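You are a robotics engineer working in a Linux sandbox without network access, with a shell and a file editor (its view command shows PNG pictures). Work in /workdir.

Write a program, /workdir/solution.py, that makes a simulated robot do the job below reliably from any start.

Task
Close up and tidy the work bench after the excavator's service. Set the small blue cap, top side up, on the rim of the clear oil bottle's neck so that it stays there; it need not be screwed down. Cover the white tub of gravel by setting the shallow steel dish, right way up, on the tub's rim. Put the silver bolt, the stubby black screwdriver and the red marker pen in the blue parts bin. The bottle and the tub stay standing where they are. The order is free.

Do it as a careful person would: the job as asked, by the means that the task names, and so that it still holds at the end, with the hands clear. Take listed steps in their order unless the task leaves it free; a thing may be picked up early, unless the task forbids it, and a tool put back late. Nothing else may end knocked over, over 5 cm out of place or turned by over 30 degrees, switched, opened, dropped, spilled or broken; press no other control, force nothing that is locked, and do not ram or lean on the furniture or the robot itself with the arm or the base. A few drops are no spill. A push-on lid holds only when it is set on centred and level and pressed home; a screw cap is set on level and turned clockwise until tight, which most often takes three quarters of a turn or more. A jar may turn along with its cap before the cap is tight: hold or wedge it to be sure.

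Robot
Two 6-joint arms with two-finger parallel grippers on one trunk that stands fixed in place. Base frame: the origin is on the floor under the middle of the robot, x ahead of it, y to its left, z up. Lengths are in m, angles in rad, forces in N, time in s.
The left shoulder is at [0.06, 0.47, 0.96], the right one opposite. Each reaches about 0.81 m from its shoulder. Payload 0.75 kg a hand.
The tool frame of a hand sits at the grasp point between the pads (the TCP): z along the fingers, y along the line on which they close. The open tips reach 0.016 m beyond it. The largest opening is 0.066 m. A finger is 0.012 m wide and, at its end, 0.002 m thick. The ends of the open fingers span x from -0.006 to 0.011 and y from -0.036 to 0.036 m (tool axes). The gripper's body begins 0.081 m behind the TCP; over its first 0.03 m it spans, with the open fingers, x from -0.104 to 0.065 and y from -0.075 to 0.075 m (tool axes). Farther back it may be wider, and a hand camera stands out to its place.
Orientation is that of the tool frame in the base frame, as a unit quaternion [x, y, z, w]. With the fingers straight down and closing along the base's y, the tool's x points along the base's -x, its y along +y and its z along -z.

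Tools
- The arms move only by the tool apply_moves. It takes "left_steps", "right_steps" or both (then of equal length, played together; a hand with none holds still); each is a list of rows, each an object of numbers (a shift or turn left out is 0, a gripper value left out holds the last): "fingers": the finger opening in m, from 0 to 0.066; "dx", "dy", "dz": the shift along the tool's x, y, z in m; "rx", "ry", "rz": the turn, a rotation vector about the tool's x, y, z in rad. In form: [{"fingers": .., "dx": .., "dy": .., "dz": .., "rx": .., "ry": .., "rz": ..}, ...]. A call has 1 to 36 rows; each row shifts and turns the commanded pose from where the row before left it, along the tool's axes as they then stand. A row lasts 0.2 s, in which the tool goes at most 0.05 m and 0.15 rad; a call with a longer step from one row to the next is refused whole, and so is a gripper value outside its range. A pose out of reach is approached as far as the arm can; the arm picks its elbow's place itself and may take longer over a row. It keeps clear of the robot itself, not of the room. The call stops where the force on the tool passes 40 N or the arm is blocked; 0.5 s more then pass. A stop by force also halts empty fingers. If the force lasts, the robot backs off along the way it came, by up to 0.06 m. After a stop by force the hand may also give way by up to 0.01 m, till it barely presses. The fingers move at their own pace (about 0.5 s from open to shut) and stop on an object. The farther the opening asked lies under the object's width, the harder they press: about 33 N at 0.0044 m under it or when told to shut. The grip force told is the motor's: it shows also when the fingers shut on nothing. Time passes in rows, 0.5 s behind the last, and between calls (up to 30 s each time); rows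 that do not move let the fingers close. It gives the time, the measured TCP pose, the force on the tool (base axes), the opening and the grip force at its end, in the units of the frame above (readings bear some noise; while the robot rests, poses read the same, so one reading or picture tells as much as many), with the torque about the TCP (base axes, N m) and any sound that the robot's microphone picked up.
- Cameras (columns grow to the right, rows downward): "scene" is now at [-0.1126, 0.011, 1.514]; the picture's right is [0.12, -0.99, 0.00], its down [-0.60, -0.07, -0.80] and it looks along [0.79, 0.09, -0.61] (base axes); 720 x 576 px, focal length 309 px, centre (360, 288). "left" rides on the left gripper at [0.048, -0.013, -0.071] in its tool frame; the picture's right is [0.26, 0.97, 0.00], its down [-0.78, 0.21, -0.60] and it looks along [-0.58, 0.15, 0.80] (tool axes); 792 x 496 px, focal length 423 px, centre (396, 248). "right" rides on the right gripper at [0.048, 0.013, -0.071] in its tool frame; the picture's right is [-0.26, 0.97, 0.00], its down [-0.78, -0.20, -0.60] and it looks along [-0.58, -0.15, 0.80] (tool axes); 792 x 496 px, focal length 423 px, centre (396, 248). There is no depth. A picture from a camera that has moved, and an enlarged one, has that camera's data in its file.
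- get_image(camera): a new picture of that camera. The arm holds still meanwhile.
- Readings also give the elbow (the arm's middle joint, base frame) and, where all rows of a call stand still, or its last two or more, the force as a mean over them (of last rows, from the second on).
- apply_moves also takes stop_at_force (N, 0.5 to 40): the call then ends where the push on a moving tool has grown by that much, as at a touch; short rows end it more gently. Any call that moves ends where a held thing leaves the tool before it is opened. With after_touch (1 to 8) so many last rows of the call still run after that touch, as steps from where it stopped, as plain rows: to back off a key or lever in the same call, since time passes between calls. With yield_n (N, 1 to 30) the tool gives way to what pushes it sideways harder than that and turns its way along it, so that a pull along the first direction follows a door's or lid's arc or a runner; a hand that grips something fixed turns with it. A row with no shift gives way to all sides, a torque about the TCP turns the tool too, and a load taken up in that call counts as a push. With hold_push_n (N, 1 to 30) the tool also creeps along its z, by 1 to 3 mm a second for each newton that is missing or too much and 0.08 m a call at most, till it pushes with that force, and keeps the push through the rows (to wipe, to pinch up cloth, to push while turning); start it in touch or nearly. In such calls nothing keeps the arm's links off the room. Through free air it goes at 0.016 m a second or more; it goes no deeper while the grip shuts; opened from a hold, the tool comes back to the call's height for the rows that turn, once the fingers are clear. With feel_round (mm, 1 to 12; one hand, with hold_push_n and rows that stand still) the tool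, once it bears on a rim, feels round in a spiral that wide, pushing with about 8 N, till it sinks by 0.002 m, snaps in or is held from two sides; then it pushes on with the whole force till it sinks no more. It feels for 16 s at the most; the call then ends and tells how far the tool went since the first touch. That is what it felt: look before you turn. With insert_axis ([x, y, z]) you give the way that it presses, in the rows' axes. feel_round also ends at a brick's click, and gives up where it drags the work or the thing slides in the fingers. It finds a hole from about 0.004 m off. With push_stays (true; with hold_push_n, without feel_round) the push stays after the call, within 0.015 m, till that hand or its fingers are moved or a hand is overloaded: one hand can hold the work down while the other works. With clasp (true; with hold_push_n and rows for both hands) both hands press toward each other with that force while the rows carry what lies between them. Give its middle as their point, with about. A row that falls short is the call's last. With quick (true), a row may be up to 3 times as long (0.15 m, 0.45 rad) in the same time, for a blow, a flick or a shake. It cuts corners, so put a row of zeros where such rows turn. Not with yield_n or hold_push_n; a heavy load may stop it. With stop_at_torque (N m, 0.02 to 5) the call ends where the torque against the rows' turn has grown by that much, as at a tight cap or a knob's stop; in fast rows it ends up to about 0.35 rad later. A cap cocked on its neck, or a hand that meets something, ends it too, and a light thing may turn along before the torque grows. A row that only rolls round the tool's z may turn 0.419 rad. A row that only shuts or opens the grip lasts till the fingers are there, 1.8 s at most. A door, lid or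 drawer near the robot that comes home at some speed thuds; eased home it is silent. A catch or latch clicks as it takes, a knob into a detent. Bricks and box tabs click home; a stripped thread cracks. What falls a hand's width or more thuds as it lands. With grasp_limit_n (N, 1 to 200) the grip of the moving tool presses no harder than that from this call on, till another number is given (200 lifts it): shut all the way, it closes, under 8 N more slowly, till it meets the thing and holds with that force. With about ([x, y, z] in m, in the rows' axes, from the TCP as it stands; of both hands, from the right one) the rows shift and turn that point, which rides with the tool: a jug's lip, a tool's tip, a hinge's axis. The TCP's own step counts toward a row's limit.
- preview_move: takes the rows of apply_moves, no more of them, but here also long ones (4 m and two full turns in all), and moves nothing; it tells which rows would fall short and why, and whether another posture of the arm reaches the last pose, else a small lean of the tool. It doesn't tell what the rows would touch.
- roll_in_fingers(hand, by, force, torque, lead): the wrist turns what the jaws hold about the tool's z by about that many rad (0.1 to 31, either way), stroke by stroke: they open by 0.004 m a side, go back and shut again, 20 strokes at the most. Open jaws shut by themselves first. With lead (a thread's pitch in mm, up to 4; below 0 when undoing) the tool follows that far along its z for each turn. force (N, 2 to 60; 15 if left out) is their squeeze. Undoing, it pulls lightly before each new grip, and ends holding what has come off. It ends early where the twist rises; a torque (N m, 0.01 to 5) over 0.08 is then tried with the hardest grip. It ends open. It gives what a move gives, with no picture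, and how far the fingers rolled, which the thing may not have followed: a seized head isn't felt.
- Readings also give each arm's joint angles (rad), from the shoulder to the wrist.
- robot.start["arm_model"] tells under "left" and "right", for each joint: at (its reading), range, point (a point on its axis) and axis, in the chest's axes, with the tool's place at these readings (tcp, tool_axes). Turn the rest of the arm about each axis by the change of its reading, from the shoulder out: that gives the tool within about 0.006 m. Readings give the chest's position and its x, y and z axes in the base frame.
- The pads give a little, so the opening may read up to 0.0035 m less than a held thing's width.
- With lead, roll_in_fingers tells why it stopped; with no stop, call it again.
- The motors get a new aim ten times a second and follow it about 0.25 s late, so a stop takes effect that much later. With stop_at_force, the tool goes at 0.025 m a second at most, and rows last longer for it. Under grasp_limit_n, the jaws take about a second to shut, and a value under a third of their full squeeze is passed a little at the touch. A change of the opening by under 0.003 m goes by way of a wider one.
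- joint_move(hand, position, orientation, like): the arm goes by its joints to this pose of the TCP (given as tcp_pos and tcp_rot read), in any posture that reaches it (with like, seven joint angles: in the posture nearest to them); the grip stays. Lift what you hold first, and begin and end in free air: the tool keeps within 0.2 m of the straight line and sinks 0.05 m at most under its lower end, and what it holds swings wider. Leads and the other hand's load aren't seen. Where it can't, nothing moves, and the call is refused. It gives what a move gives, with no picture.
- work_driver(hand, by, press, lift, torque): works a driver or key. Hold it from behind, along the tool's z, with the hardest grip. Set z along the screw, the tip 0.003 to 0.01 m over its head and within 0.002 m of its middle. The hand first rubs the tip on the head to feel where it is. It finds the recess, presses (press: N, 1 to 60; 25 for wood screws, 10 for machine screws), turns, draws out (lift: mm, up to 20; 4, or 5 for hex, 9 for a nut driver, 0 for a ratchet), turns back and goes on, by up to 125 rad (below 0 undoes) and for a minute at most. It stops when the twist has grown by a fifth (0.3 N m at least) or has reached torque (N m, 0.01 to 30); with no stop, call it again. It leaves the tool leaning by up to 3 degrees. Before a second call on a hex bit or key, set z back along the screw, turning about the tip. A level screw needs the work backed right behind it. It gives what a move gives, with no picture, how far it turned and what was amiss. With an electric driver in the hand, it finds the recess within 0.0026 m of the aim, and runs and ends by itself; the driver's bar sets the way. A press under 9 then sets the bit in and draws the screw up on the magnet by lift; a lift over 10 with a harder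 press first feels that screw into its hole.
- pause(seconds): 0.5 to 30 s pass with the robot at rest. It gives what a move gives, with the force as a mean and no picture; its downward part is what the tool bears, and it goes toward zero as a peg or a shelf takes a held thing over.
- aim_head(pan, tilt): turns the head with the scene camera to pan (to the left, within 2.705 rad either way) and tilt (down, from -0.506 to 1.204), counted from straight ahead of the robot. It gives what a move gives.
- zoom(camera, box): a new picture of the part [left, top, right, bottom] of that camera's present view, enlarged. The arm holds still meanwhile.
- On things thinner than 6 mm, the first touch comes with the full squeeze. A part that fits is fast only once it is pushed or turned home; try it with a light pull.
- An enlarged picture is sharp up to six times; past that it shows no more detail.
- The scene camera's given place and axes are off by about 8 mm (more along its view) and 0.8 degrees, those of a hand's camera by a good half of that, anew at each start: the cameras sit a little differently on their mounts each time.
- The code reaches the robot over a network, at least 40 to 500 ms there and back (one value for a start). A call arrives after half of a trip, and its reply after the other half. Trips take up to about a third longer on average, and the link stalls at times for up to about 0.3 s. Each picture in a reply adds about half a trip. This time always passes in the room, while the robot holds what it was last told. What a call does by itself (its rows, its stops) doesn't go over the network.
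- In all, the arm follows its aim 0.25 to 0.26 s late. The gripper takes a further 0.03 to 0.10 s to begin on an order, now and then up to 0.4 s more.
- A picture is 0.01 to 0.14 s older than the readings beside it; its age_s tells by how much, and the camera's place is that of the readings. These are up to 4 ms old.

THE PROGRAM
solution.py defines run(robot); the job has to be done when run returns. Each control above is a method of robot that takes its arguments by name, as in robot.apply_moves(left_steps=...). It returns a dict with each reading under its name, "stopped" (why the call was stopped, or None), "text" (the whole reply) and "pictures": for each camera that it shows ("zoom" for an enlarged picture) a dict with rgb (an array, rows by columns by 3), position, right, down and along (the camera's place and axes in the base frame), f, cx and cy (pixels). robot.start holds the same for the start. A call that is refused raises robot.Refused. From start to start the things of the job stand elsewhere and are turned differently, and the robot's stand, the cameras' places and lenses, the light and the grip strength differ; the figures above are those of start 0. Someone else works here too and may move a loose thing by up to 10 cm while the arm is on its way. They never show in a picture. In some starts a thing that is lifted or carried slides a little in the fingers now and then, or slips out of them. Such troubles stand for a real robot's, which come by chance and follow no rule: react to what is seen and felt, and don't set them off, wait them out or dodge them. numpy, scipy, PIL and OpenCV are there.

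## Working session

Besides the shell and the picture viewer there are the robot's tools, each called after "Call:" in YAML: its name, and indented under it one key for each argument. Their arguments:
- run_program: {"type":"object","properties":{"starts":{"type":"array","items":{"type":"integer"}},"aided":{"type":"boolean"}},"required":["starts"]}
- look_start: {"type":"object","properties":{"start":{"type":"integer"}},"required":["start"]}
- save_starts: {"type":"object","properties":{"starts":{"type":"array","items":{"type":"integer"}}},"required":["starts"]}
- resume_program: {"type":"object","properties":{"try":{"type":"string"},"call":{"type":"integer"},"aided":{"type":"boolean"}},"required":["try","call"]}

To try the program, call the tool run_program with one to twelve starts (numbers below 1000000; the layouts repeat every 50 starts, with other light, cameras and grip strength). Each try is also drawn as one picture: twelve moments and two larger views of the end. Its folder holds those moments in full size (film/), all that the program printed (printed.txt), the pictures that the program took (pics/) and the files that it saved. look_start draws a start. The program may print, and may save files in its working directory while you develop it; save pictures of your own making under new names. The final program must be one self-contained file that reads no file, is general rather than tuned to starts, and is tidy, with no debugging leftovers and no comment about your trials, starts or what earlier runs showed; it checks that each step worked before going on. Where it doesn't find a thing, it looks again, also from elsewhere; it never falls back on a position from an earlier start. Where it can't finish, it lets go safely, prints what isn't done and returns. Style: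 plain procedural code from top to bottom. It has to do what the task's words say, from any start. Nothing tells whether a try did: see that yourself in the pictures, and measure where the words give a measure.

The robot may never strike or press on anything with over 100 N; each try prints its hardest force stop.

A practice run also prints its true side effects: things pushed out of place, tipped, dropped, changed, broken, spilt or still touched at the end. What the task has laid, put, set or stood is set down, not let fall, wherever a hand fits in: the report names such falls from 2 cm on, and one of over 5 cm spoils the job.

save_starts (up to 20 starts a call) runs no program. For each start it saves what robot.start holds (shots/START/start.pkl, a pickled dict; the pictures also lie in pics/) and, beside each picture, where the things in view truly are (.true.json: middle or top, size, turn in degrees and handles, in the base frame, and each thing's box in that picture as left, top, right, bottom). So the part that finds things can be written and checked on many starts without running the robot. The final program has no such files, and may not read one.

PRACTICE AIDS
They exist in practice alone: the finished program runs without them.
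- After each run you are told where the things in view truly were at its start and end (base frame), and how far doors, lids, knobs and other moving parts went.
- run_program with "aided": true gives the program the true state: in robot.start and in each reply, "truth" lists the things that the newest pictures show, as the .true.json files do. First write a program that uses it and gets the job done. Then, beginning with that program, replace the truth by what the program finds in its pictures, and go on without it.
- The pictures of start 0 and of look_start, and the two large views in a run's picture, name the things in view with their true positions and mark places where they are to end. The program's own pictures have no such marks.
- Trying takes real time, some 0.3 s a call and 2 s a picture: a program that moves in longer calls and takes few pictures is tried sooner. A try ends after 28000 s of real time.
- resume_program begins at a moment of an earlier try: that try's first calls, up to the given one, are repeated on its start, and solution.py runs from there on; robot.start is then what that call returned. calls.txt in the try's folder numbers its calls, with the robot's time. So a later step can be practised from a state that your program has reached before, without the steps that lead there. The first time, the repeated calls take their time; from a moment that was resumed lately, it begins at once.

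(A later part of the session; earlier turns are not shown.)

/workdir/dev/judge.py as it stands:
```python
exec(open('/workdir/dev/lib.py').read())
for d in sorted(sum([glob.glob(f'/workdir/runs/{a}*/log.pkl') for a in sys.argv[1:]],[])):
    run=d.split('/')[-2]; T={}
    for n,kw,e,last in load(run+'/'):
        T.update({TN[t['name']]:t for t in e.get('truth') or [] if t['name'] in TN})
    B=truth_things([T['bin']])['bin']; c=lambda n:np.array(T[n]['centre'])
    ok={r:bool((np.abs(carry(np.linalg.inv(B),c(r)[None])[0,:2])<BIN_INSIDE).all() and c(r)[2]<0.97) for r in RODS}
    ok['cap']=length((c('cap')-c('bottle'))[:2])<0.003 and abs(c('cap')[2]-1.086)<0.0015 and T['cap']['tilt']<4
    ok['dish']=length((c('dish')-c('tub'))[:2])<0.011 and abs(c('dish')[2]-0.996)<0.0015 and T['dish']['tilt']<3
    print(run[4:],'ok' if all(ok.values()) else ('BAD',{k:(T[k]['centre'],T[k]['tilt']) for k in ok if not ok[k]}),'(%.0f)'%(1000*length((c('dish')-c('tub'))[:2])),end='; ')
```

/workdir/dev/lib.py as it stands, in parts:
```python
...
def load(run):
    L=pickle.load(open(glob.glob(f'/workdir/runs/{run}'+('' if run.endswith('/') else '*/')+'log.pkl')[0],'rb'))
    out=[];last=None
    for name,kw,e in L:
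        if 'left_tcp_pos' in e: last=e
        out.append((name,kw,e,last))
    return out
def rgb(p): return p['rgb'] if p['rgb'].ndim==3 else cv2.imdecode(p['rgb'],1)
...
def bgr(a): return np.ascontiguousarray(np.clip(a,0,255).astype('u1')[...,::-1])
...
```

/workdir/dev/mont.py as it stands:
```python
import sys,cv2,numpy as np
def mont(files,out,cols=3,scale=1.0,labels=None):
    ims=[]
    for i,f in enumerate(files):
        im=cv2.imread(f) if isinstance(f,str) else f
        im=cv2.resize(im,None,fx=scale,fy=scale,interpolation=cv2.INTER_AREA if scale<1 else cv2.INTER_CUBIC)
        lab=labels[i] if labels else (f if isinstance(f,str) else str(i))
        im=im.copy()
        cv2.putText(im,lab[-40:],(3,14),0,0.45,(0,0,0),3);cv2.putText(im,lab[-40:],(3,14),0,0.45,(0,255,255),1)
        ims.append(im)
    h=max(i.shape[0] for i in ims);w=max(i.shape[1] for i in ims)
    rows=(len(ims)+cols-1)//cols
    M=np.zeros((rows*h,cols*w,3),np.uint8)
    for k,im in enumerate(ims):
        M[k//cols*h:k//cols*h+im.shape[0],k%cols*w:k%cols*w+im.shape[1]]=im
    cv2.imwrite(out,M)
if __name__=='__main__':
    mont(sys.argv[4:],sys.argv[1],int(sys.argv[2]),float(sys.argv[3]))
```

Call:
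run_program:
  starts: [90,91,92,93,94,95,96,97,98,99,147,148]
  aided: true

```text
start 90: the program ran to its end; ended at 396 s after 281 calls; force stops 0; side effects: none; picture: runs/037_start90/film.png
truly, at the start (base frame, m): lid middle [0.44, -0.4, 0.908], turned -90.0 degrees; bottle of hydraulic oil middle [0.325, -0.217, 0.994], turned -87.0 degrees; steel parts dish middle [0.549, 0.058, 0.921], turned -1.0 degrees; tub of model gravel middle [0.486, -0.11, 0.943], turned -6.0 degrees; marker pen middle [0.38, 0.438, 0.909], turned 6.0 degrees; parts bin middle [0.525, 0.27, 0.962], turned -178.0 degrees; stubby screwdriver middle [0.405, -0.007, 0.916], turned 175.0 degrees; bolt middle [0.321, -0.027, 0.909], turned -118.0 degrees; kitchen scale tare button middle [0.534, 0.455, 0.919], slid to -0.0 (shut 0.0, open 0.002); kitchen scale middle [0.62, 0.51, 0.909], turned -90.0 degrees; left bench drawer middle [0.418, 0.315, 0.789], slid to 0.0 (shut 0.0, open 0.34); right bench drawer middle [0.418, -0.27, 0.789], slid to 0.0 (shut 0.0, open 0.34)
truly, at the end (base frame, m): lid middle [0.325, -0.217, 1.086], turned -58.0 degrees; bottle of hydraulic oil middle [0.325, -0.217, 0.994], turned -87.0 degrees; steel parts dish middle [0.485, -0.104, 0.996], turned -69.0 degrees; tub of model gravel middle [0.486, -0.11, 0.943], turned -6.0 degrees; parts bin middle [0.525, 0.27, 0.962], turned -178.0 degrees; stubby screwdriver middle [0.54, 0.263, 0.926], turned 164.0 degrees; kitchen scale middle [0.62, 0.51, 0.909], turned -90.0 degrees; left bench drawer middle [0.418, 0.315, 0.789], slid to 0.0 (shut 0.0, open 0.34)
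truly, parts that move: kitchen scale tare button slides from 0 (shut) to 2 (open) mm: -0 at the start, -0 to -0 on the way, -0 at the end; left bench drawer slides from 0 (shut) to 340 (open) mm: 0 at the start, 0 to 0 on the way, 0 at the end; right bench drawer slides from 0 (shut) to 340 (open) mm: 0 at the start, 0 to 0 on the way, 0 at the end; charger start key slides from 0 (shut) to 2 (open) mm: -0 at the start, -0 to -0 on the way, -0 at the end; oil flow dial turns from -120 (shut) to 120 (open) degrees: 0 at the start, 0 to 0 on the way, 0 at the end; transmitter power switch slides from -12 (shut) to 0 (open) mm: -0 at the start, -0 to -0 on the way, -0 at the end; right stick turns from 0 (shut) to 25 (open) degrees: 0 at the start, 0 to 0 on the way, 0 at the end; left stick turns from 0 (shut) to 25 (open) degrees: 0 at the start, 0 to 0 on the way, 0 at the end
All done.

start 91: the program ran to its end; ended at 494 s after 392 calls; force stops 0; side effects: none; picture: runs/037_start91/film.png
truly, at the start (base frame, m): lid middle [0.54, -0.35, 0.908], turned -90.0 degrees; bottle of hydraulic oil middle [0.567, -0.253, 0.994], turned 1.0 degrees; steel parts dish middle [0.63, 0.098, 0.921], turned 1.0 degrees; tub of model gravel middle [0.612, -0.103, 0.943], turned 170.0 degrees; marker pen middle [0.525, 0.603, 0.909], turned 67.0 degrees; parts bin middle [0.625, 0.289, 0.962], turned 90.0 degrees; stubby screwdriver middle [0.479, 0.145, 0.916], turned 109.0 degrees; bolt middle [0.378, 0.158, 0.909], turned -137.0 degrees; kitchen scale tare button middle [0.634, 0.505, 0.919], slid to -0.0 (shut 0.0, open 0.002); left bench drawer middle [0.518, 0.365, 0.789], slid to 0.0 (shut 0.0, open 0.34)
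truly, at the end (base frame, m): lid middle [0.57, -0.255, 1.086], turned -138.0 degrees; bottle of hydraulic oil middle [0.57, -0.255, 0.994], turned 1.0 degrees; steel parts dish middle [0.612, -0.103, 0.996], turned 31.0 degrees; tub of model gravel middle [0.612, -0.103, 0.943], turned 170.0 degrees; parts bin middle [0.625, 0.289, 0.962], turned 90.0 degrees; stubby screwdriver middle [0.669, 0.281, 0.92], turned 91.0 degrees
truly, parts that move: kitchen scale tare button slides from 0 (shut) to 2 (open) mm: -0 at the start, -0 to -0 on the way, -0 at the end; left bench drawer slides from 0 (shut) to 340 (open) mm: 0 at the start, 0 to 0 on the way, 0 at the end; charger start key slides from 0 (shut) to 2 (open) mm: -0 at the start, -0 to -0 on the way, -0 at the end; oil flow dial turns from -120 (shut) to 120 (open) degrees: 0 at the start, 0 to 0 on the way, 0 at the end; right bench drawer slides from 0 (shut) to 340 (open) mm: 0 at the start, 0 to 0 on the way, 0 at the end; transmitter power switch slides from -12 (shut) to 0 (open) mm: -0 at the start, -0 to -0 on the way, -0 at the end; right stick turns from 0 (shut) to 25 (open) degrees: 0 at the start, 0 to 0 on the way, 0 at the end; right stick sideways turns from 0 (shut) to 25 (open) degrees: -0 at the start, -0 to -0 on the way, -0 at the end
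All done.

start 92: the program ran to its end; ended at 507 s after 369 calls; force stops 0; side effects: none; picture: runs/037_start92/film.png
truly, at the start (base frame, m): lid middle [0.44, -0.5, 0.908], turned -90.0 degrees; bottle of hydraulic oil middle [0.476, -0.344, 0.994], turned -166.0 degrees; steel parts dish middle [0.502, -0.035, 0.921], turned -94.0 degrees; tub of model gravel middle [0.331, -0.261, 0.943], turned -47.0 degrees; marker pen middle [0.287, 0.399, 0.909], turned -121.0 degrees; parts bin middle [0.351, 0.171, 0.962], turned -86.0 degrees; stubby screwdriver middle [0.307, -0.054, 0.916], turned 146.0 degrees; bolt middle [0.335, -0.138, 0.909], turned 155.0 degrees; kitchen scale tare button middle [0.534, 0.355, 0.919], slid to -0.0 (shut 0.0, open 0.002); kitchen scale middle [0.62, 0.41, 0.909], turned -90.0 degrees
truly, at the end (base frame, m): lid middle [0.477, -0.344, 1.086], turned -52.0 degrees; bottle of hydraulic oil middle [0.477, -0.344, 0.994], turned -166.0 degrees; steel parts dish middle [0.336, -0.265, 0.996], turned -117.0 degrees; tub of model gravel middle [0.331, -0.261, 0.943], turned -47.0 degrees; marker pen middle [0.331, 0.169, 0.913], turned -116.0 degrees; parts bin middle [0.351, 0.171, 0.962], turned -86.0 degrees; stubby screwdriver middle [0.365, 0.157, 0.925], turned 108.0 degrees; bolt middle [0.298, 0.186, 0.913], turned -61.0 degrees; kitchen scale tare button middle [0.534, 0.355, 0.919], slid to -0.0 (shut 0.0, open 0.002); right bench drawer middle [0.418, -0.37, 0.789], slid to 0.0 (shut 0.0, open 0.34); kitchen scale middle [0.62, 0.41, 0.909], turned -90.0 degrees
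truly, parts that move: kitchen scale tare button slides from 0 (shut) to 2 (open) mm: -0 at the start, -0 to -0 on the way, -0 at the end; right bench drawer slides from 0 (shut) to 340 (open) mm: 0 at the start, 0 to 0 on the way, 0 at the end; left bench drawer slides from 0 (shut) to 340 (open) mm: 0 at the start, 0 to 0 on the way, 0 at the end; charger start key slides from 0 (shut) to 2 (open) mm: -0 at the start, -0 to -0 on the way, -0 at the end; transmitter power switch slides from -12 (shut) to 0 (open) mm: -0 at the start, -0 to -0 on the way, -0 at the end; right stick turns from 0 (shut) to 25 (open) degrees: 0 at the start, 0 to 0 on the way, 0 at the end; right stick sideways turns from 0 (shut) to 25 (open) degrees: -0 at the start, -0 to -0 on the way, -0 at the end; right track lever turns from 0 (shut) to 25 (open) degrees: 0 at the start, 0 to 0 on the way, 0 at the end
Trying again: the cap does not come to rest where it should.
All done.

start 93: the program ran to its end; ended at 585 s after 337 calls; force stops 1, the hardest at 40 N; side effects: none; picture: runs/037_start93/film.png
truly, at the start (base frame, m): lid middle [0.54, -0.4, 0.908], turned -90.0 degrees; bottle of hydraulic oil middle [0.484, -0.23, 0.994], turned -81.0 degrees; steel parts dish middle [0.626, 0.068, 0.921], turned -17.0 degrees; tub of model gravel middle [0.54, -0.1, 0.943], turned -90.0 degrees; marker pen middle [0.538, 0.43, 0.909], turned -82.0 degrees; parts bin middle [0.56, 0.26, 0.962], turned -90.0 degrees; stubby screwdriver middle [0.374, 0.104, 0.916], turned 98.0 degrees; bolt middle [0.427, -0.119, 0.909], turned -53.0 degrees; kitchen scale tare button middle [0.634, 0.455, 0.919], slid to -0.0 (shut 0.0, open 0.002)
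truly, at the end (base frame, m): lid middle [0.484, -0.23, 1.086], turned -69.0 degrees; bottle of hydraulic oil middle [0.484, -0.23, 0.994], turned -81.0 degrees; steel parts dish middle [0.536, -0.093, 0.996], turned -66.0 degrees; tub of model gravel middle [0.54, -0.1, 0.943], turned -90.0 degrees; marker pen middle [0.514, 0.258, 0.913], turned 58.0 degrees; parts bin middle [0.56, 0.26, 0.962], turned -90.0 degrees; stubby screwdriver middle [0.571, 0.258, 0.92], turned 84.0 degrees; bolt middle [0.644, 0.286, 0.911], turned 59.0 degrees
truly, parts that move: kitchen scale tare button slides from 0 (shut) to 2 (open) mm: -0 at the start, -0 to -0 on the way, -0 at the end; left bench drawer slides from 0 (shut) to 340 (open) mm: 0 at the start, 0 to 0 on the way, 0 at the end; charger start key slides from 0 (shut) to 2 (open) mm: -0 at the start, -0 to -0 on the way, -0 at the end; right bench drawer slides from 0 (shut) to 340 (open) mm: 0 at the start, 0 to 0 on the way, 0 at the end; oil flow dial turns from -120 (shut) to 120 (open) degrees: 0 at the start, 0 to 0 on the way, 0 at the end; transmitter power switch slides from -12 (shut) to 0 (open) mm: -0 at the start, -0 to -0 on the way, -0 at the end; right stick sideways turns from 0 (shut) to 25 (open) degrees: -0 at the start, -0 to -0 on the way, -0 at the end; right stick turns from 0 (shut) to 25 (open) degrees: 0 at the start, 0 to 0 on the way, 0 at the end
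Starting over: the dish has slipped out of the fingers.
All done.

start 94: the program ran to its end; ended at 447 s after 302 calls; force stops 0; side effects: none; picture: runs/037_start94/film.png
truly, at the start (base frame, m): lid middle [0.54, -0.3, 0.908], turned -90.0 degrees; bottle of hydraulic oil middle [0.407, -0.187, 0.994], turned -23.0 degrees; steel parts dish middle [0.62, 0.16, 0.921], turned -90.0 degrees; tub of model gravel middle [0.459, 0.027, 0.943], turned -101.0 degrees; marker pen middle [0.518, 0.539, 0.909], turned -27.0 degrees; parts bin middle [0.548, 0.404, 0.962], turned -88.0 degrees; stubby screwdriver middle [0.504, 0.22, 0.916], turned 91.0 degrees; bolt middle [0.417, 0.141, 0.909], turned -17.0 degrees
truly, at the end (base frame, m): lid middle [0.407, -0.187, 1.086], turned -86.0 degrees; bottle of hydraulic oil middle [0.407, -0.187, 0.994], turned -23.0 degrees; steel parts dish middle [0.461, 0.024, 0.996], turned -110.0 degrees; tub of model gravel middle [0.459, 0.027, 0.943], turned -101.0 degrees; marker pen middle [0.596, 0.406, 0.913], turned -50.0 degrees; parts bin middle [0.548, 0.404, 0.962], turned -88.0 degrees; stubby screwdriver middle [0.528, 0.399, 0.92], turned 105.0 degrees
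truly, parts that move: left bench drawer slides from 0 (shut) to 340 (open) mm: 0 at the start, 0 to 0 on the way, 0 at the end; kitchen scale tare button slides from 0 (shut) to 2 (open) mm: -0 at the start, -0 to -0 on the way, -0 at the end; charger start key slides from 0 (shut) to 2 (open) mm: -0 at the start, -0 to -0 on the way, -0 at the end; oil flow dial turns from -120 (shut) to 120 (open) degrees: 0 at the start, 0 to 0 on the way, 0 at the end; transmitter power switch slides from -12 (shut) to 0 (open) mm: -0 at the start, -0 to -0 on the way, -0 at the end; right stick turns from 0 (shut) to 25 (open) degrees: 0 at the start, 0 to 0 on the way, 0 at the end; right stick sideways turns from 0 (shut) to 25 (open) degrees: -0 at the start, -0 to -0 on the way, -0 at the end; right bench drawer slides from 0 (shut) to 340 (open) mm: 0 at the start, 0 to 0 on the way, 0 at the end
Starting over: the dish is not where it was.
All done.

start 95: the program ran to its end; ended at 504 s after 292 calls; force stops 0; side effects: none; picture: runs/037_start95/film.png
truly, at the start (base frame, m): lid middle [0.44, -0.3, 0.908], turned -90.0 degrees; bottle of hydraulic oil middle [0.323, -0.221, 0.994], turned 137.0 degrees; steel parts dish middle [0.509, 0.161, 0.921], turned -100.0 degrees; tub of model gravel middle [0.362, -0.078, 0.943], turned -67.0 degrees; marker pen middle [0.304, 0.482, 0.909], turned 166.0 degrees; parts bin middle [0.522, 0.391, 0.962], turned 69.0 degrees; stubby screwdriver middle [0.296, 0.175, 0.916], turned 2.0 degrees; bolt middle [0.31, 0.081, 0.909], turned -91.0 degrees
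truly, at the end (base frame, m): lid middle [0.327, -0.222, 1.086], turned -113.0 degrees; bottle of hydraulic oil middle [0.327, -0.222, 0.994], turned 137.0 degrees; steel parts dish middle [0.36, -0.078, 0.996], turned -177.0 degrees; tub of model gravel middle [0.362, -0.078, 0.943], turned -67.0 degrees; marker pen middle [0.531, 0.392, 0.913], turned 98.0 degrees; parts bin middle [0.522, 0.391, 0.962], turned 69.0 degrees; left bench drawer middle [0.418, 0.415, 0.789], slid to 0.0 (shut 0.0, open 0.34)
truly, parts that move: left bench drawer slides from 0 (shut) to 340 (open) mm: 0 at the start, 0 to 0 on the way, 0 at the end; charger start key slides from 0 (shut) to 2 (open) mm: -0 at the start, -0 to -0 on the way, -0 at the end; oil flow dial turns from -120 (shut) to 120 (open) degrees: 0 at the start, 0 to 0 on the way, 0 at the end; transmitter power switch slides from -12 (shut) to 0 (open) mm: -0 at the start, -0 to -0 on the way, -0 at the end; right stick turns from 0 (shut) to 25 (open) degrees: 0 at the start, 0 to 0 on the way, 0 at the end; right stick sideways turns from 0 (shut) to 25 (open) degrees: -0 at the start, -0 to -0 on the way, -0 at the end; right track lever turns from 0 (shut) to 25 (open) degrees: 0 at the start, 0 to 0 on the way, 0 at the end; left track lever turns from 0 (shut) to 25 (open) degrees: 0 at the start, 0 to 0 on the way, 0 at the end
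All done.

start 96: the program ran to its end; ended at 623 s after 391 calls; force stops 0; side effects: none; picture: runs/037_start96/film.png
truly, at the start (base frame, m): lid middle [0.54, -0.3, 0.908], turned -90.0 degrees; bottle of hydraulic oil middle [0.482, -0.161, 0.994], turned -112.0 degrees; steel parts dish middle [0.653, 0.168, 0.921], turned 92.0 degrees; tub of model gravel middle [0.577, -0.017, 0.943], turned 124.0 degrees; marker pen middle [0.472, 0.478, 0.909], turned -1.0 degrees; parts bin middle [0.627, 0.35, 0.962], turned 81.0 degrees; stubby screwdriver middle [0.45, 0.277, 0.916], turned -88.0 degrees; bolt middle [0.435, 0.057, 0.909], turned 144.0 degrees
truly, at the end (base frame, m): lid middle [0.482, -0.161, 1.086], turned -73.0 degrees; bottle of hydraulic oil middle [0.482, -0.161, 0.994], turned -111.0 degrees; steel parts dish middle [0.58, -0.01, 0.996], turned 33.0 degrees; tub of model gravel middle [0.577, -0.017, 0.943], turned 124.0 degrees; marker pen middle [0.637, 0.35, 0.913], turned 45.0 degrees; parts bin middle [0.62, 0.348, 0.962], turned 81.0 degrees; stubby screwdriver middle [0.667, 0.332, 0.925], turned 114.0 degrees; bolt middle [0.626, 0.329, 0.924], turned 100.0 degrees; kitchen scale tare button middle [0.634, 0.555, 0.919], slid to -0.0 (shut 0.0, open 0.002)
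truly, parts that move: kitchen scale tare button slides from 0 (shut) to 2 (open) mm: -0 at the start, -0 to -0 on the way, -0 at the end; left bench drawer slides from 0 (shut) to 340 (open) mm: 0 at the start, 0 to 0 on the way, 0 at the end; charger start key slides from 0 (shut) to 2 (open) mm: -0 at the start, -0 to -0 on the way, -0 at the end; oil flow dial turns from -120 (shut) to 120 (open) degrees: 0 at the start, 0 to 0 on the way, 0 at the end; transmitter power switch slides from -12 (shut) to 0 (open) mm: -0 at the start, -0 to -0 on the way, -0 at the end; right stick turns from 0 (shut) to 25 (open) degrees: 0 at the start, 0 to 0 on the way, 0 at the end; right stick sideways turns from 0 (shut) to 25 (open) degrees: -0 at the start, -0 to -0 on the way, -0 at the end; right bench drawer slides from 0 (shut) to 340 (open) mm: 0 at the start, 0 to 0 on the way, 0 at the end
Left for later: the bolt is nowhere to be seen.
Left for later: the bolt is nowhere to be seen.
Left for later: the bolt is nowhere to be seen.
Not done: the bolt has not been set down at the bin.

start 97: the program ran to its end; ended at 466 s after 370 calls; force stops 1, the hardest at 40 N; side effects: none; picture: runs/037_start97/film.png
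truly, at the start (base frame, m): lid middle [0.54, -0.45, 0.908], turned -90.0 degrees; bottle of hydraulic oil middle [0.54, -0.343, 0.994], turned -178.0 degrees; steel parts dish middle [0.622, 0.017, 0.921], turned -179.0 degrees; tub of model gravel middle [0.508, -0.159, 0.943], turned -31.0 degrees; marker pen middle [0.495, 0.36, 0.909], turned 179.0 degrees; parts bin middle [0.585, 0.199, 0.962], turned 91.0 degrees; stubby screwdriver middle [0.459, 0.04, 0.916], turned -44.0 degrees; bolt middle [0.368, -0.031, 0.909], turned 87.0 degrees; kitchen scale tare button middle [0.634, 0.405, 0.919], slid to -0.0 (shut 0.0, open 0.002)
truly, at the end (base frame, m): lid middle [0.542, -0.343, 1.086], turned -107.0 degrees; bottle of hydraulic oil middle [0.542, -0.343, 0.994], turned -178.0 degrees; steel parts dish middle [0.502, -0.165, 0.996], turned 145.0 degrees; tub of model gravel middle [0.508, -0.159, 0.943], turned -30.0 degrees; marker pen middle [0.589, 0.203, 0.912], turned 122.0 degrees; parts bin middle [0.585, 0.199, 0.962], turned 91.0 degrees; stubby screwdriver middle [0.647, 0.186, 0.92], turned -53.0 degrees; bolt middle [0.586, 0.173, 0.911], turned 113.0 degrees
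truly, parts that move: kitchen scale tare button slides from 0 (shut) to 2 (open) mm: -0 at the start, -0 to -0 on the way, -0 at the end; left bench drawer slides from 0 (shut) to 340 (open) mm: 0 at the start, 0 to 0 on the way, 0 at the end; charger start key slides from 0 (shut) to 2 (open) mm: -0 at the start, -0 to -0 on the way, -0 at the end; right bench drawer slides from 0 (shut) to 340 (open) mm: 0 at the start, 0 to 0 on the way, 0 at the end; oil flow dial turns from -120 (shut) to 120 (open) degrees: 0 at the start, 0 to 0 on the way, 0 at the end; right stick sideways turns from 0 (shut) to 25 (open) degrees: -0 at the start, -0 to -0 on the way, -0 at the end; right stick turns from 0 (shut) to 25 (open) degrees: 0 at the start, 0 to 0 on the way, 0 at the end; right track lever turns from 0 (shut) to 25 (open) degrees: 0 at the start, 0 to 0 on the way, 0 at the end
All done.

start 98: the program ran to its end; ended at 479 s after 321 calls; force stops 0; side effects: none; picture: runs/037_start98/film.png
truly, at the start (base frame, m): lid middle [0.54, -0.5, 0.908], turned -90.0 degrees; bottle of hydraulic oil middle [0.476, -0.343, 0.994], turned -58.0 degrees; steel parts dish middle [0.62, -0.04, 0.921], turned -90.0 degrees; tub of model gravel middle [0.496, -0.21, 0.943], turned -75.0 degrees; marker pen middle [0.513, 0.396, 0.909], turned 164.0 degrees; parts bin middle [0.631, 0.173, 0.962], turned 88.0 degrees; stubby screwdriver middle [0.372, 0.054, 0.916], turned 76.0 degrees; bolt middle [0.505, -0.069, 0.909], turned -115.0 degrees; kitchen scale tare button middle [0.634, 0.355, 0.919], slid to -0.0 (shut 0.0, open 0.002)
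truly, at the end (base frame, m): lid middle [0.48, -0.343, 1.086], turned -69.0 degrees; bottle of hydraulic oil middle [0.48, -0.343, 0.994], turned -58.0 degrees; steel parts dish middle [0.498, -0.208, 0.996], turned -95.0 degrees; tub of model gravel middle [0.496, -0.21, 0.943], turned -74.0 degrees; marker pen middle [0.638, 0.183, 0.914], turned 125.0 degrees; parts bin middle [0.602, 0.173, 0.962], turned 88.0 degrees; stubby screwdriver middle [0.615, 0.162, 0.921], turned 124.0 degrees; bolt middle [0.587, 0.133, 0.911], turned -65.0 degrees
truly, parts that move: kitchen scale tare button slides from 0 (shut) to 2 (open) mm: -0 at the start, -0 to -0 on the way, -0 at the end; left bench drawer slides from 0 (shut) to 340 (open) mm: 0 at the start, 0 to 0 on the way, 0 at the end; charger start key slides from 0 (shut) to 2 (open) mm: -0 at the start, -0 to -0 on the way, -0 at the end; right bench drawer slides from 0 (shut) to 340 (open) mm: 0 at the start, 0 to 0 on the way, 0 at the end; oil flow dial turns from -120 (shut) to 120 (open) degrees: 0 at the start, 0 to 0 on the way, 0 at the end; right stick sideways turns from 0 (shut) to 25 (open) degrees: -0 at the start, -0 to -0 on the way, -0 at the end
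All done.

start 99: the program ran to its end; ended at 447 s after 307 calls; force stops 0; side effects: none; picture: runs/037_start99/film.png
truly, at the start (base frame, m): lid middle [0.49, -0.45, 0.908], turned -90.0 degrees; bottle of hydraulic oil middle [0.56, -0.312, 0.994], turned 121.0 degrees; steel parts dish middle [0.57, 0.01, 0.921], turned -90.0 degrees; tub of model gravel middle [0.551, -0.156, 0.943], turned -154.0 degrees; marker pen middle [0.378, 0.428, 0.909], turned -145.0 degrees; parts bin middle [0.51, 0.21, 0.962], turned -90.0 degrees; stubby screwdriver middle [0.393, 0.098, 0.916], turned -6.0 degrees; bolt middle [0.33, -0.093, 0.909], turned 109.0 degrees; kitchen scale tare button middle [0.584, 0.405, 0.919], slid to -0.0 (shut 0.0, open 0.002); right bench drawer middle [0.468, -0.32, 0.789], slid to 0.0 (shut 0.0, open 0.34); kitchen scale middle [0.67, 0.46, 0.909], turned -90.0 degrees
truly, at the end (base frame, m): lid middle [0.56, -0.312, 1.086], turned -75.0 degrees; bottle of hydraulic oil middle [0.56, -0.312, 0.994], turned 121.0 degrees; steel parts dish middle [0.547, -0.158, 0.996], turned -82.0 degrees; tub of model gravel middle [0.551, -0.156, 0.943], turned -154.0 degrees; marker pen middle [0.504, 0.212, 0.913], turned 121.0 degrees; parts bin middle [0.51, 0.21, 0.962], turned -90.0 degrees; stubby screwdriver middle [0.567, 0.191, 0.92], turned -54.0 degrees; bolt middle [0.474, 0.181, 0.913], turned 108.0 degrees
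truly, parts that move: kitchen scale tare button slides from 0 (shut) to 2 (open) mm: -0 at the start, -0 to -0 on the way, -0 at the end; right bench drawer slides from 0 (shut) to 340 (open) mm: 0 at the start, 0 to 0 on the way, 0 at the end; left bench drawer slides from 0 (shut) to 340 (open) mm: 0 at the start, 0 to 0 on the way, 0 at the end; charger start key slides from 0 (shut) to 2 (open) mm: -0 at the start, -0 to -0 on the way, -0 at the end; oil flow dial turns from -120 (shut) to 120 (open) degrees: 0 at the start, 0 to 0 on the way, 0 at the end; transmitter power switch slides from -12 (shut) to 0 (open) mm: -0 at the start, -0 to -0 on the way, -0 at the end; right stick sideways turns from 0 (shut) to 25 (open) degrees: -0 at the start, -0 to -0 on the way, -0 at the end; left stick sideways turns from 0 (shut) to 25 (open) degrees: -0 at the start, -0 to -0 on the way, -0 at the end
All done.

start 147: the program ran to its end; ended at 655 s after 417 calls; force stops 1, the hardest at 40 N; side effects: none; picture: runs/037_start147/film.png
truly, at the start (base frame, m): lid middle [0.54, -0.45, 0.908], turned -90.0 degrees; bottle of hydraulic oil middle [0.54, -0.343, 0.994], turned -178.0 degrees; steel parts dish middle [0.622, 0.017, 0.921], turned -179.0 degrees; tub of model gravel middle [0.508, -0.159, 0.943], turned -31.0 degrees; marker pen middle [0.495, 0.36, 0.909], turned 179.0 degrees; parts bin middle [0.585, 0.199, 0.962], turned 91.0 degrees; stubby screwdriver middle [0.459, 0.04, 0.916], turned -44.0 degrees; bolt middle [0.368, -0.031, 0.909], turned 87.0 degrees; kitchen scale tare button middle [0.634, 0.405, 0.919], slid to -0.0 (shut 0.0, open 0.002)
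truly, at the end (base frame, m): lid middle [0.541, -0.344, 1.086], turned -108.0 degrees; bottle of hydraulic oil middle [0.541, -0.344, 0.994], turned -178.0 degrees; steel parts dish middle [0.502, -0.165, 0.996], turned 144.0 degrees; tub of model gravel middle [0.508, -0.159, 0.943], turned -31.0 degrees; marker pen middle [0.63, 0.207, 0.912], turned 127.0 degrees; parts bin middle [0.585, 0.199, 0.962], turned 91.0 degrees; stubby screwdriver middle [0.616, 0.184, 0.921], turned -51.0 degrees; bolt middle [0.555, 0.159, 0.91], turned 105.0 degrees; kitchen scale tare button middle [0.634, 0.405, 0.919], slid to -0.0 (shut 0.0, open 0.002)
truly, parts that move: kitchen scale tare button slides from 0 (shut) to 2 (open) mm: -0 at the start, -0 to -0 on the way, -0 at the end; left bench drawer slides from 0 (shut) to 340 (open) mm: 0 at the start, 0 to 0 on the way, 0 at the end; charger start key slides from 0 (shut) to 2 (open) mm: -0 at the start, -0 to -0 on the way, -0 at the end; right bench drawer slides from 0 (shut) to 340 (open) mm: 0 at the start, 0 to 0 on the way, 0 at the end; oil flow dial turns from -120 (shut) to 120 (open) degrees: 0 at the start, 0 to 0 on the way, 0 at the end; right stick sideways turns from 0 (shut) to 25 (open) degrees: -0 at the start, -0 to -0 on the way, -0 at the end; right stick turns from 0 (shut) to 25 (open) degrees: 0 at the start, 0 to 0 on the way, 0 at the end; right track lever turns from 0 (shut) to 25 (open) degrees: 0 at the start, 0 to 0 on the way, 0 at the end
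Starting over: the bolt is not where it was.
Left for later: the marker is nowhere to be seen.
Left for later: the marker is nowhere to be seen.
Not done: the marker has not been set down at the bin.

start 148: the program ran to its end; ended at 508 s after 335 calls; force stops 1, the hardest at 40 N; side effects: none; picture: runs/037_start148/film.png
truly, at the start (base frame, m): lid middle [0.54, -0.5, 0.908], turned -90.0 degrees; bottle of hydraulic oil middle [0.476, -0.343, 0.994], turned -58.0 degrees; steel parts dish middle [0.62, -0.04, 0.921], turned -90.0 degrees; tub of model gravel middle [0.496, -0.21, 0.943], turned -75.0 degrees; marker pen middle [0.513, 0.396, 0.909], turned 164.0 degrees; parts bin middle [0.631, 0.173, 0.962], turned 88.0 degrees; stubby screwdriver middle [0.372, 0.054, 0.916], turned 76.0 degrees; bolt middle [0.505, -0.069, 0.909], turned -115.0 degrees; kitchen scale tare button middle [0.634, 0.355, 0.919], slid to -0.0 (shut 0.0, open 0.002); right bench drawer middle [0.518, -0.37, 0.789], slid to 0.0 (shut 0.0, open 0.34)
truly, at the end (base frame, m): lid middle [0.478, -0.345, 1.086], turned -67.0 degrees; bottle of hydraulic oil middle [0.478, -0.345, 0.994], turned -58.0 degrees; steel parts dish middle [0.494, -0.213, 0.996], turned -77.0 degrees; tub of model gravel middle [0.496, -0.21, 0.943], turned -75.0 degrees; marker pen middle [0.632, 0.179, 0.912], turned 126.0 degrees; parts bin middle [0.591, 0.17, 0.962], turned 88.0 degrees; stubby screwdriver middle [0.616, 0.161, 0.92], turned 114.0 degrees; bolt middle [0.577, 0.125, 0.911], turned -49.0 degrees
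truly, parts that move: kitchen scale tare button slides from 0 (shut) to 2 (open) mm: -0 at the start, -0 to -0 on the way, -0 at the end; right bench drawer slides from 0 (shut) to 340 (open) mm: 0 at the start, 0 to 0 on the way, 0 at the end; left bench drawer slides from 0 (shut) to 340 (open) mm: 0 at the start, 0 to 0 on the way, 0 at the end; charger start key slides from 0 (shut) to 2 (open) mm: -0 at the start, -0 to -0 on the way, -0 at the end; oil flow dial turns from -120 (shut) to 120 (open) degrees: 0 at the start, 0 to 0 on the way, 0 at the end; right stick sideways turns from 0 (shut) to 25 (open) degrees: -0 at the start, -0 to -0 on the way, -0 at the end; right stick turns from 0 (shut) to 25 (open) degrees: 0 at the start, 0 to 0 on the way, 0 at the end; right track lever turns from 0 (shut) to 25 (open) degrees: 0 at the start, 0 to 0 on the way, 0 at the end
All done.
```

```bash
cd /workdir && python3 dev/judge.py 037; echo; dev/notes.sh 037_start96 170; dev/notes.sh 037_start147 170; cat parts/p4_track.py
```

```text
start147 ok (8); start148 ok (4); start90 ok (6); start91 ok (0); start92 ok (6); start93 ok (8); start94 ok (4); start95 ok (2); start96 ok (8); start97 ok (8); start98 ok (3); start99 ok (4); 
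== runs/037_start96
   176 find bolt 1 left NOT FOUND
   185 find bolt 1 None NOT FOUND
   187 find bolt 1 left NOT FOUND
   210 find bolt 10 left NOT FOUND
Left for later: the bolt is nowhere to be seen.
   218 find bolt 1 None NOT FOUND
   231 miss 13
   236 load dish False sc 0.59 sh 0.41 err [ 1.8 -3.9  5.8] yaw 0 tilt 4/12 gap 0.004 [-31.   59.1  51. ]
   250 miss 13
   252 miss 15
   265 find bolt 1 None NOT FOUND
   321 find bolt 1 None NOT FOUND
   324 find bolt 1 left NOT FOUND
   343 miss 13
   347 find bolt 10 left NOT FOUND
Left for later: the bolt is nowhere to be seen.
   355 find bolt 1 None NOT FOUND
   357 find bolt 1 left NOT FOUND
   383 find bolt 10 left NOT FOUND
Left for later: the bolt is nowhere to be seen.
   391 find bolt 1 None NOT FOUND
Not done: the bolt has not been set down at the bin.
== runs/037_start147
    45 miss 12
   143 expect bolt left sc 0.33 sh 1.00 GONE err [-71.1 -37.3  -2.5] yaw 7 tilt 0/0
Starting over: the bolt is not where it was.
   188 find marker 1 left NOT FOUND
   198 find marker 1 None NOT FOUND
PLAN 198 dish right tub 11.7 [ 0.38 -0.22 -0.85 -0.18  0.    0.    0.   -0.55  0.    0.    0.    0.  ]
   !! call 214 stopped in row 2 (right hand): the force on the tool passed its limit at 40 N 
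   237 miss 12
   251 find marker 1 None NOT FOUND
   346 find marker 1 None NOT FOUND
   349 find marker 1 left NOT FOUND
   356 miss 14
   374 find marker 10 left NOT FOUND
Left for later: the marker is nowhere to be seen.
   382 find marker 1 None NOT FOUND
   385 find marker 1 left NOT FOUND
   409 find marker 10 left NOT FOUND
Left for later: the marker is nowhere to be seen.
   417 find marker 1 None NOT FOUND
Not done: the marker has not been set down at the bin.
# ---------------------------------------------------------------- keeping track of the things
# S.things holds the poses of the things that are known and not in a hand.

LARGE = ("bin", "tub", "bottle", "dish")
EXPECTED, SEEN_IN_HAND, SURE_IN_HAND = 0.07, 0.63, 0.72
# How far off centre, how high and how tilted a thing may be on its rim.
SEATED = {"cap": (0.005, 0.006, 0.16), "dish": (0.012, 0.004, 0.06)}
PAD = np.array([0.003, 0.0, 0.01])
# How far a gripped thing may be shifted and turned about the middle of the pads: along its side, across it and upward.
LOOSENESS = {"cap": np.array([0.008, 0.002, 0.006, 0.08, 0.2, 0.08]),
             "dish": np.array([0.002, 0.001, 0.006, 0.08, 0.2, 0.03])}


def others(S, *names):
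    return {other: pose for other, pose in S.things.items() if other not in names}


def support(S, name):
    """The goal of a thing if the thing lies in or on it, else the bench."""
    goal = GOALS.get(name)
    if name not in S.things or goal not in S.things:
        return "bench"
    place = (np.linalg.inv(S.things[goal]) @ S.things[name])[:3, 3]
    if goal == "bin":
        return goal if (np.abs(place[:2]) < BIN_HALF).all() else "bench"
    return goal if length(place[:2]) < 0.04 and place[2] > 0.04 else "bench"


def is_done(S, name):
    """Whether a thing lies in the bin, or has been set level and centred in its rim."""
    goal = support(S, name)
    if goal in ("bench", "bin"):
        return goal == "bin"
    pose = S.things[name]
    errors = length((pose - S.things[goal])[:2, 3]), pose[2, 3] - SEAT_Z[goal], length(pose[:2, 2])
    return name not in S.dropped and np.less(errors, SEATED[name]).all()


def note(S, name, pose):
    """Record where a thing is; what lies in the bin goes along with it."""
    for rod in [rod for rod in RODS if support(S, rod) == name]:
        S.things[rod] = pose @ np.linalg.inv(S.things[name]) @ S.things[rod]
    S.things[name] = pose


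def displacement(name, pose, other):
    """How far a thing's middle, or one of its ends, lies from where it does in another pose."""
    ends = np.array([[-0.5, 0, 0], [0.5, 0, 0]]) * size_of(name) * (name in RODS + ("bin",))
    return length(carry(pose, ends) - carry(other, ends)).max()


def expect(S, view, name, freedom=None):
    """Fit a thing where it is known to be; tells whether it is there, and whether it is surely gone."""
    def distance(pose):
        return length(pose[:2, 3] - view.camera.pose[:2, 3])

    nearer = {other: pose for other, pose in others(S, name, support(S, name)).items()
              if distance(pose) < distance(S.things[name]) and support(S, other) != "bin" or support(S, other) == name}
    fit = fit_pose(screened(view, nearer), name, S.things[name], bench_freedom(name) if freedom is None else freedom)
    in_sight = fit.share > 0.3 and eye_of(view, fit.pose)[2] > size_of(name)[2] + 0.025
    fit.there = in_sight and fit.score > SEEN_FROM[name] - EXPECTED
    fit.gone = in_sight and not fit.there
    return fit


def track(S, view, name, freedom=None):
    """Better a thing's pose from a view; False if the view shows that it is gone."""
    fit = expect(S, view, name, freedom)
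    if fit.there:
        note(S, name, fit.pose)
    return not fit.gone


def find(S, views, name, places, good, within=None, guesses=()):
    """Search views for a thing at some places and poses, and record the best of the good fits."""
    found = []
    for view in views:
        clear = screened(view, {} if name in LARGE else others(S, name, within))
        near = places[length(places - view.camera.pose[:3, 3]) < (0.5 if view.hand else np.inf)]
        rough = [*guesses, *rough_poses(clear, name, near, 6)]
        fits = [fit_pose(clear, name, pose, bench_freedom(name)) for pose in rough]
        found += [(fit, clear) for fit in fits if good(fit)]
    if found:
        fit, clear = max(found, key=lambda pair: pair[0].merit)
        note(S, name, turn_bin_round(clear, fit.pose, S.things.get(name, fit.pose)) if name == "bin" else fit.pose)
    return bool(found)


def find_on_bench(S, views, name):
    """Search the front part of the bench, where the arms reach, for a thing."""
    places = np.stack(grid(np.arange(0.2, 0.85, STEP[name]), np.arange(-0.75, 0.65, STEP[name]), [BENCH_Z]), -1)
    depth = 0.45 if name in LARGE else 0.4
    places = places[map_value(S.map.bench, places) & ~map_value(S.map.bench, places - [depth, 0, 0])]
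    return find(S, views, name, places,
                lambda fit: fit.share > 0.65 and fit.score > SEEN_FROM[name] and (name in LARGE or fit.on_bench > 0.65))


def find_in_bin(S, view):
    """Search the bin's floor for the small parts; those that are not seen there are forgotten."""
    expected = {rod: S.things.pop(rod) for rod in RODS if support(S, rod) == "bin"}
    # On the blue floor, steel stands out by its colour as much as by its brightness.
    view = SimpleNamespace(**{**vars(view), "tone": view.tone - view.tone[..., 1:2] * np.float32([1, 0, 0])})
    for rod in [rod for rod in RODS if rod not in S.things]:
        xs, ys = (np.arange(-half, half, STEP[rod]) for half in BIN_INSIDE)
        floor = carry(S.things["bin"], np.stack(grid(xs, ys, [SEAT_Z["bin"] - BENCH_Z]), -1))
        least = SEEN_FROM[rod] + (-EXPECTED if rod in expected else EXPECTED)
        guesses = [standing(*expected[rod][:2, 3], yaw_of(expected[rod]), SEAT_Z["bin"])] if rod in expected else []
        find(S, [view], rod, floor, lambda fit: fit.share > 0.3 and fit.score > least, "bin", guesses)


def find_on_rim(S, view, name):
    """Look for the dish or the cap on its rim, level or cocked."""
    goal, clear = GOALS[name], screened(view, {})
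    seat = standing(*S.things[goal][:2, 3], 0, SEAT_Z[goal])
    pivot, freedom = 0.6 * size_of(name)[0] * UP, np.diag([0.008, 0.008, 0.006, 0.15, 0.15, 0])[:5]
    tilts = np.r_[0.2 * heading(np.arange(6) * np.pi / 3), 0.4 * heading(np.arange(10) * np.pi / 5)]
    guesses = [seat] + [seat @ frame(pivot + 0.004 * UP, rotation(tilt)) @ frame(-pivot, np.eye(3)) for tilt in tilts]
    fit = max((fit_pose(clear, name, guess, freedom) for guess in guesses), key=lambda fit: fit.merit)
    if fit.share > 0.3 and fit.score > SEEN_FROM[name]:
        note(S, name, fit.pose)
    else:
        S.things.pop(name, None)


def see_load(S, view, plan):
    """Measure how a thing sits in the fingers; gives its pose, and whether it was made out."""
    name, tool = plan.name, view.camera.pose @ np.linalg.inv(mount_of(plan.hand, S.calibration))
    clear = view if name == "cap" else screened(view, {})

    def fitted(hold, scale):
        side, pad = unit(np.cross(hold[:3, 1], UP)), carry(hold, PAD[None])[0]
        axes = np.array([side, hold[:3, 1], np.cross(side, hold[:3, 1])])
        slides = np.r_[np.c_[axes, 0 * axes], np.c_[np.cross(pad, axes), axes]]
        return fit_pose(clear, name, tool @ np.linalg.inv(hold), slides * scale * LOOSENESS[name][:, None])

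    fit = fitted(plan.hold, 1)
    if fit.score < SURE_IN_HAND:
        slips = [shifted(plan.hold, slide * size_of(name)[2] * UP) @ frame(PAD, turn(1, pivot)) @ frame(-PAD, np.eye(3))
                 for slide in (0, 0.2, 0.4, 0.6) for pivot in (-0.6, -0.3, 0, 0.3, 0.6)]
        fit = max([fitted(slip, 1) for slip in slips], key=lambda other: other.score * (other.share > 0.18))
    fit = fitted(np.linalg.inv(fit.pose) @ tool, 0.5)
    seen = fit.share > 0.18 and fit.score > SEEN_IN_HAND
    if seen:
        plan.hold = np.linalg.inv(fit.pose) @ tool
        S.load = carry(np.linalg.inv(plan.hold), surface_points(name))
    return tool @ np.linalg.inv(plan.hold), seen
```

```bash
cd /workdir && cat dev/lib.py; python3 - <<'E'
exec(open('/workdir/dev/lib.py').read())
ims=[];labs=[]
for run,ks in (('037_start96/',(175,186,323,356)),('037_start147/',(187,348,384))):
    L=load(run)
    for k in ks:
        for kk in (k,k+1,k-1):
            p=L[kk][2].get('pictures') or {}
            if 'left' in p: ims.append(bgr(rgb(p['left'])));labs.append(f'{run} {kk}');break
mont(ims,'/workdir/view/m.png',3,0.65,labs)
E
```

```text
import sys,pickle,glob,json,os,re
sys.path.insert(0,'/workdir/dev')
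from mont import mont
src=''.join(open(f).read() for f in sorted(glob.glob('/workdir/parts/p*.py')))
exec(compile(src,'parts','exec'),globals())
np.set_printoptions(suppress=True,linewidth=200,precision=4)
def load(run):
    L=pickle.load(open(glob.glob(f'/workdir/runs/{run}'+('' if run.endswith('/') else '*/')+'log.pkl')[0],'rb'))
    out=[];last=None
    for name,kw,e in L:
        if 'left_tcp_pos' in e: last=e
        out.append((name,kw,e,last))
    return out
def rgb(p): return p['rgb'] if p['rgb'].ndim==3 else cv2.imdecode(p['rgb'],1)
class Replay:
    def __init__(s,entries): s.e=list(entries)
    start=None
    def _next(s,**kw):
        e=s.e.pop(0)[2]
        return dict(e,pictures={c:dict(p,rgb=rgb(p)) for c,p in e['pictures'].items()})
    zoom=get_image=_next
def start_of(L):
    e=L[0][2]
    if e['pictures'].get('left') is None: e['pictures']=load('007')[0][2]['pictures']
    for p in e['pictures'].values(): p['rgb']=rgb(p)
    return e
def shot_at(S,L,k):
    S.robot=Replay([L[k]]); S.robot.start=start_of(L); S.reply=L[k][3]
    return hand_shot(S,L[k][1]['camera'])
def scene_at(S,L,k):
    S.robot=Replay(L[k:k+8]); return scene_shot(S)
def bgr(a): return np.ascontiguousarray(np.clip(a,0,255).astype('u1')[...,::-1])
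TN={'lid':'cap','bottle of hydraulic oil':'bottle','steel parts dish':'dish','tub of model gravel':'tub','marker pen':'marker','parts bin':'bin','stubby screwdriver':'screwdriver','bolt':'bolt'}
def truth_things(ts):
    return {TN[t['name']]:standing(*t['centre'][:2],np.radians(t['yaw']-(90 if t['name']=='parts bin' else 0)),t['foot_top_z'][0]) for t in ts if t['name'] in TN}
def layout(n):
    ts=[]
    for f in glob.glob(f'/workdir/shots/{n}/pics/*.true.json'): ts+=json.load(open(f))['things']
    return truth_things(ts)
def plot_layout(things,extra=None,sc=600):
    im=np.full((int(.65*sc),int(1.3*sc),3),255,'u1')
    px=lambda p:np.int32(np.c_[(0.68-p[:,1])*sc,(0.88-p[:,0])*sc])
    for h in HANDS:
        for r in (0.5,0.587,0.7): cv2.polylines(im,[px(heading(np.linspace(-1.6,1.6,60))*r+SHOULDER[h])],False,(220,220,220))
    for n,T in things.items():
        X,Y=np.meshgrid(np.arange(im.shape[1]),np.arange(im.shape[0]))
        P=np.stack([0.88-Y/sc,0.68-X/sc,0*X+T[2,3]+0.001],-1)
        im[np.min([beside(pr,T,P[...,:2]) for pr in PRISMS[n]],0)<=0.0005]=dict(bin=(200,0,0),marker=(0,0,255),screwdriver=(0,0,0),bolt=(0,150,0),cap=(255,100,0),dish=(150,150,150),tub=(200,220,200),bottle=(0,160,255))[n]
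        if n=='bin': cv2.polylines(im,[px(carry(T,np.array([[.113,-.07,0],[.113,.07,0]])))],False,(255,200,100),5)
    return im
def dataset(run):
    """S with scene, and list of (k, tag, shot, truth things)"""
    d=glob.glob(f'/workdir/runs/{run}'+('' if run.endswith('/') else '*/')+'log.pkl')[0][:-8]; L=load(run)
    S=SimpleNamespace(calibration=pickle.load(open(d+('/cal2.pkl' if run=='007' else '/cal.pkl'),'rb')),ties=[],fingertips=[],things={})
    k0=[i for i,e in enumerate(L) if e[0]=='zoom'][0]
    S.scene=scene_at(S,L,k0); out=[]; T={}
    for k,e in enumerate(L):
        T.update(truth_things(e[2].get('truth') or []))
        if k==k0+7: out.append((k,'scene',S.scene,dict(T)))
        if e[0]=='get_image': out.append((k,e[1].get('tag') or 'cal',shot_at(S,L,k),dict(T)))
    return S,out
RUNS=['009_start%d/'%n for n in range(4,16)]
def crop(S,shot,pts,size=200,pad=1.3):
    px=project(true_camera(S,shot),pts); c=(px.min(0)+px.max(0))/2; r=max(np.ptp(px,axis=0).max()*pad/2,20); s=size/2/r
    M=np.array([[s,0,size/2-c[0]*s],[0,s,size/2-c[1]*s]])
    return cv2.warpAffine(bgr(shot.rgb),M,(size,size),flags=cv2.INTER_CUBIC),M
def overlay(S,shot,name,pose,size=300,pad=1.4,pts=None,view=None):
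    pts=carry(pose,surface_points(name) if pts is None else pts)
    im,M=crop(S,shot,pts,size,pad); cam=true_camera(S,shot); view=view or sight(S,shot)
    points,normals,offsets,prof=edge_profiles(view,name,pose,2*STEP[name])
    px=project(cam,carry(pose,points))@M[:,:2].T+M[:,2]
    for p,v in zip(px,prof[len(offsets)//2]):
        cv2.circle(im,tuple(np.int32(np.clip(p,-1e4,1e4)*8)),9,(255,0,255) if np.isnan(v) else (0,int(255*min(1,2*v)),int(255*min(1,2-2*v))),-1,cv2.LINE_AA,3)
    return im
def yaw_of(T): return np.arctan2(T[1,0],T[0,0])
def perr(name,P,T):
    a=(yaw_of(P)-yaw_of(T)+np.pi)%(2*np.pi)-np.pi if name in RODS+('bin',) else 0
    return np.r_[1000*(P-T)[:2,3],np.degrees(a)]
```

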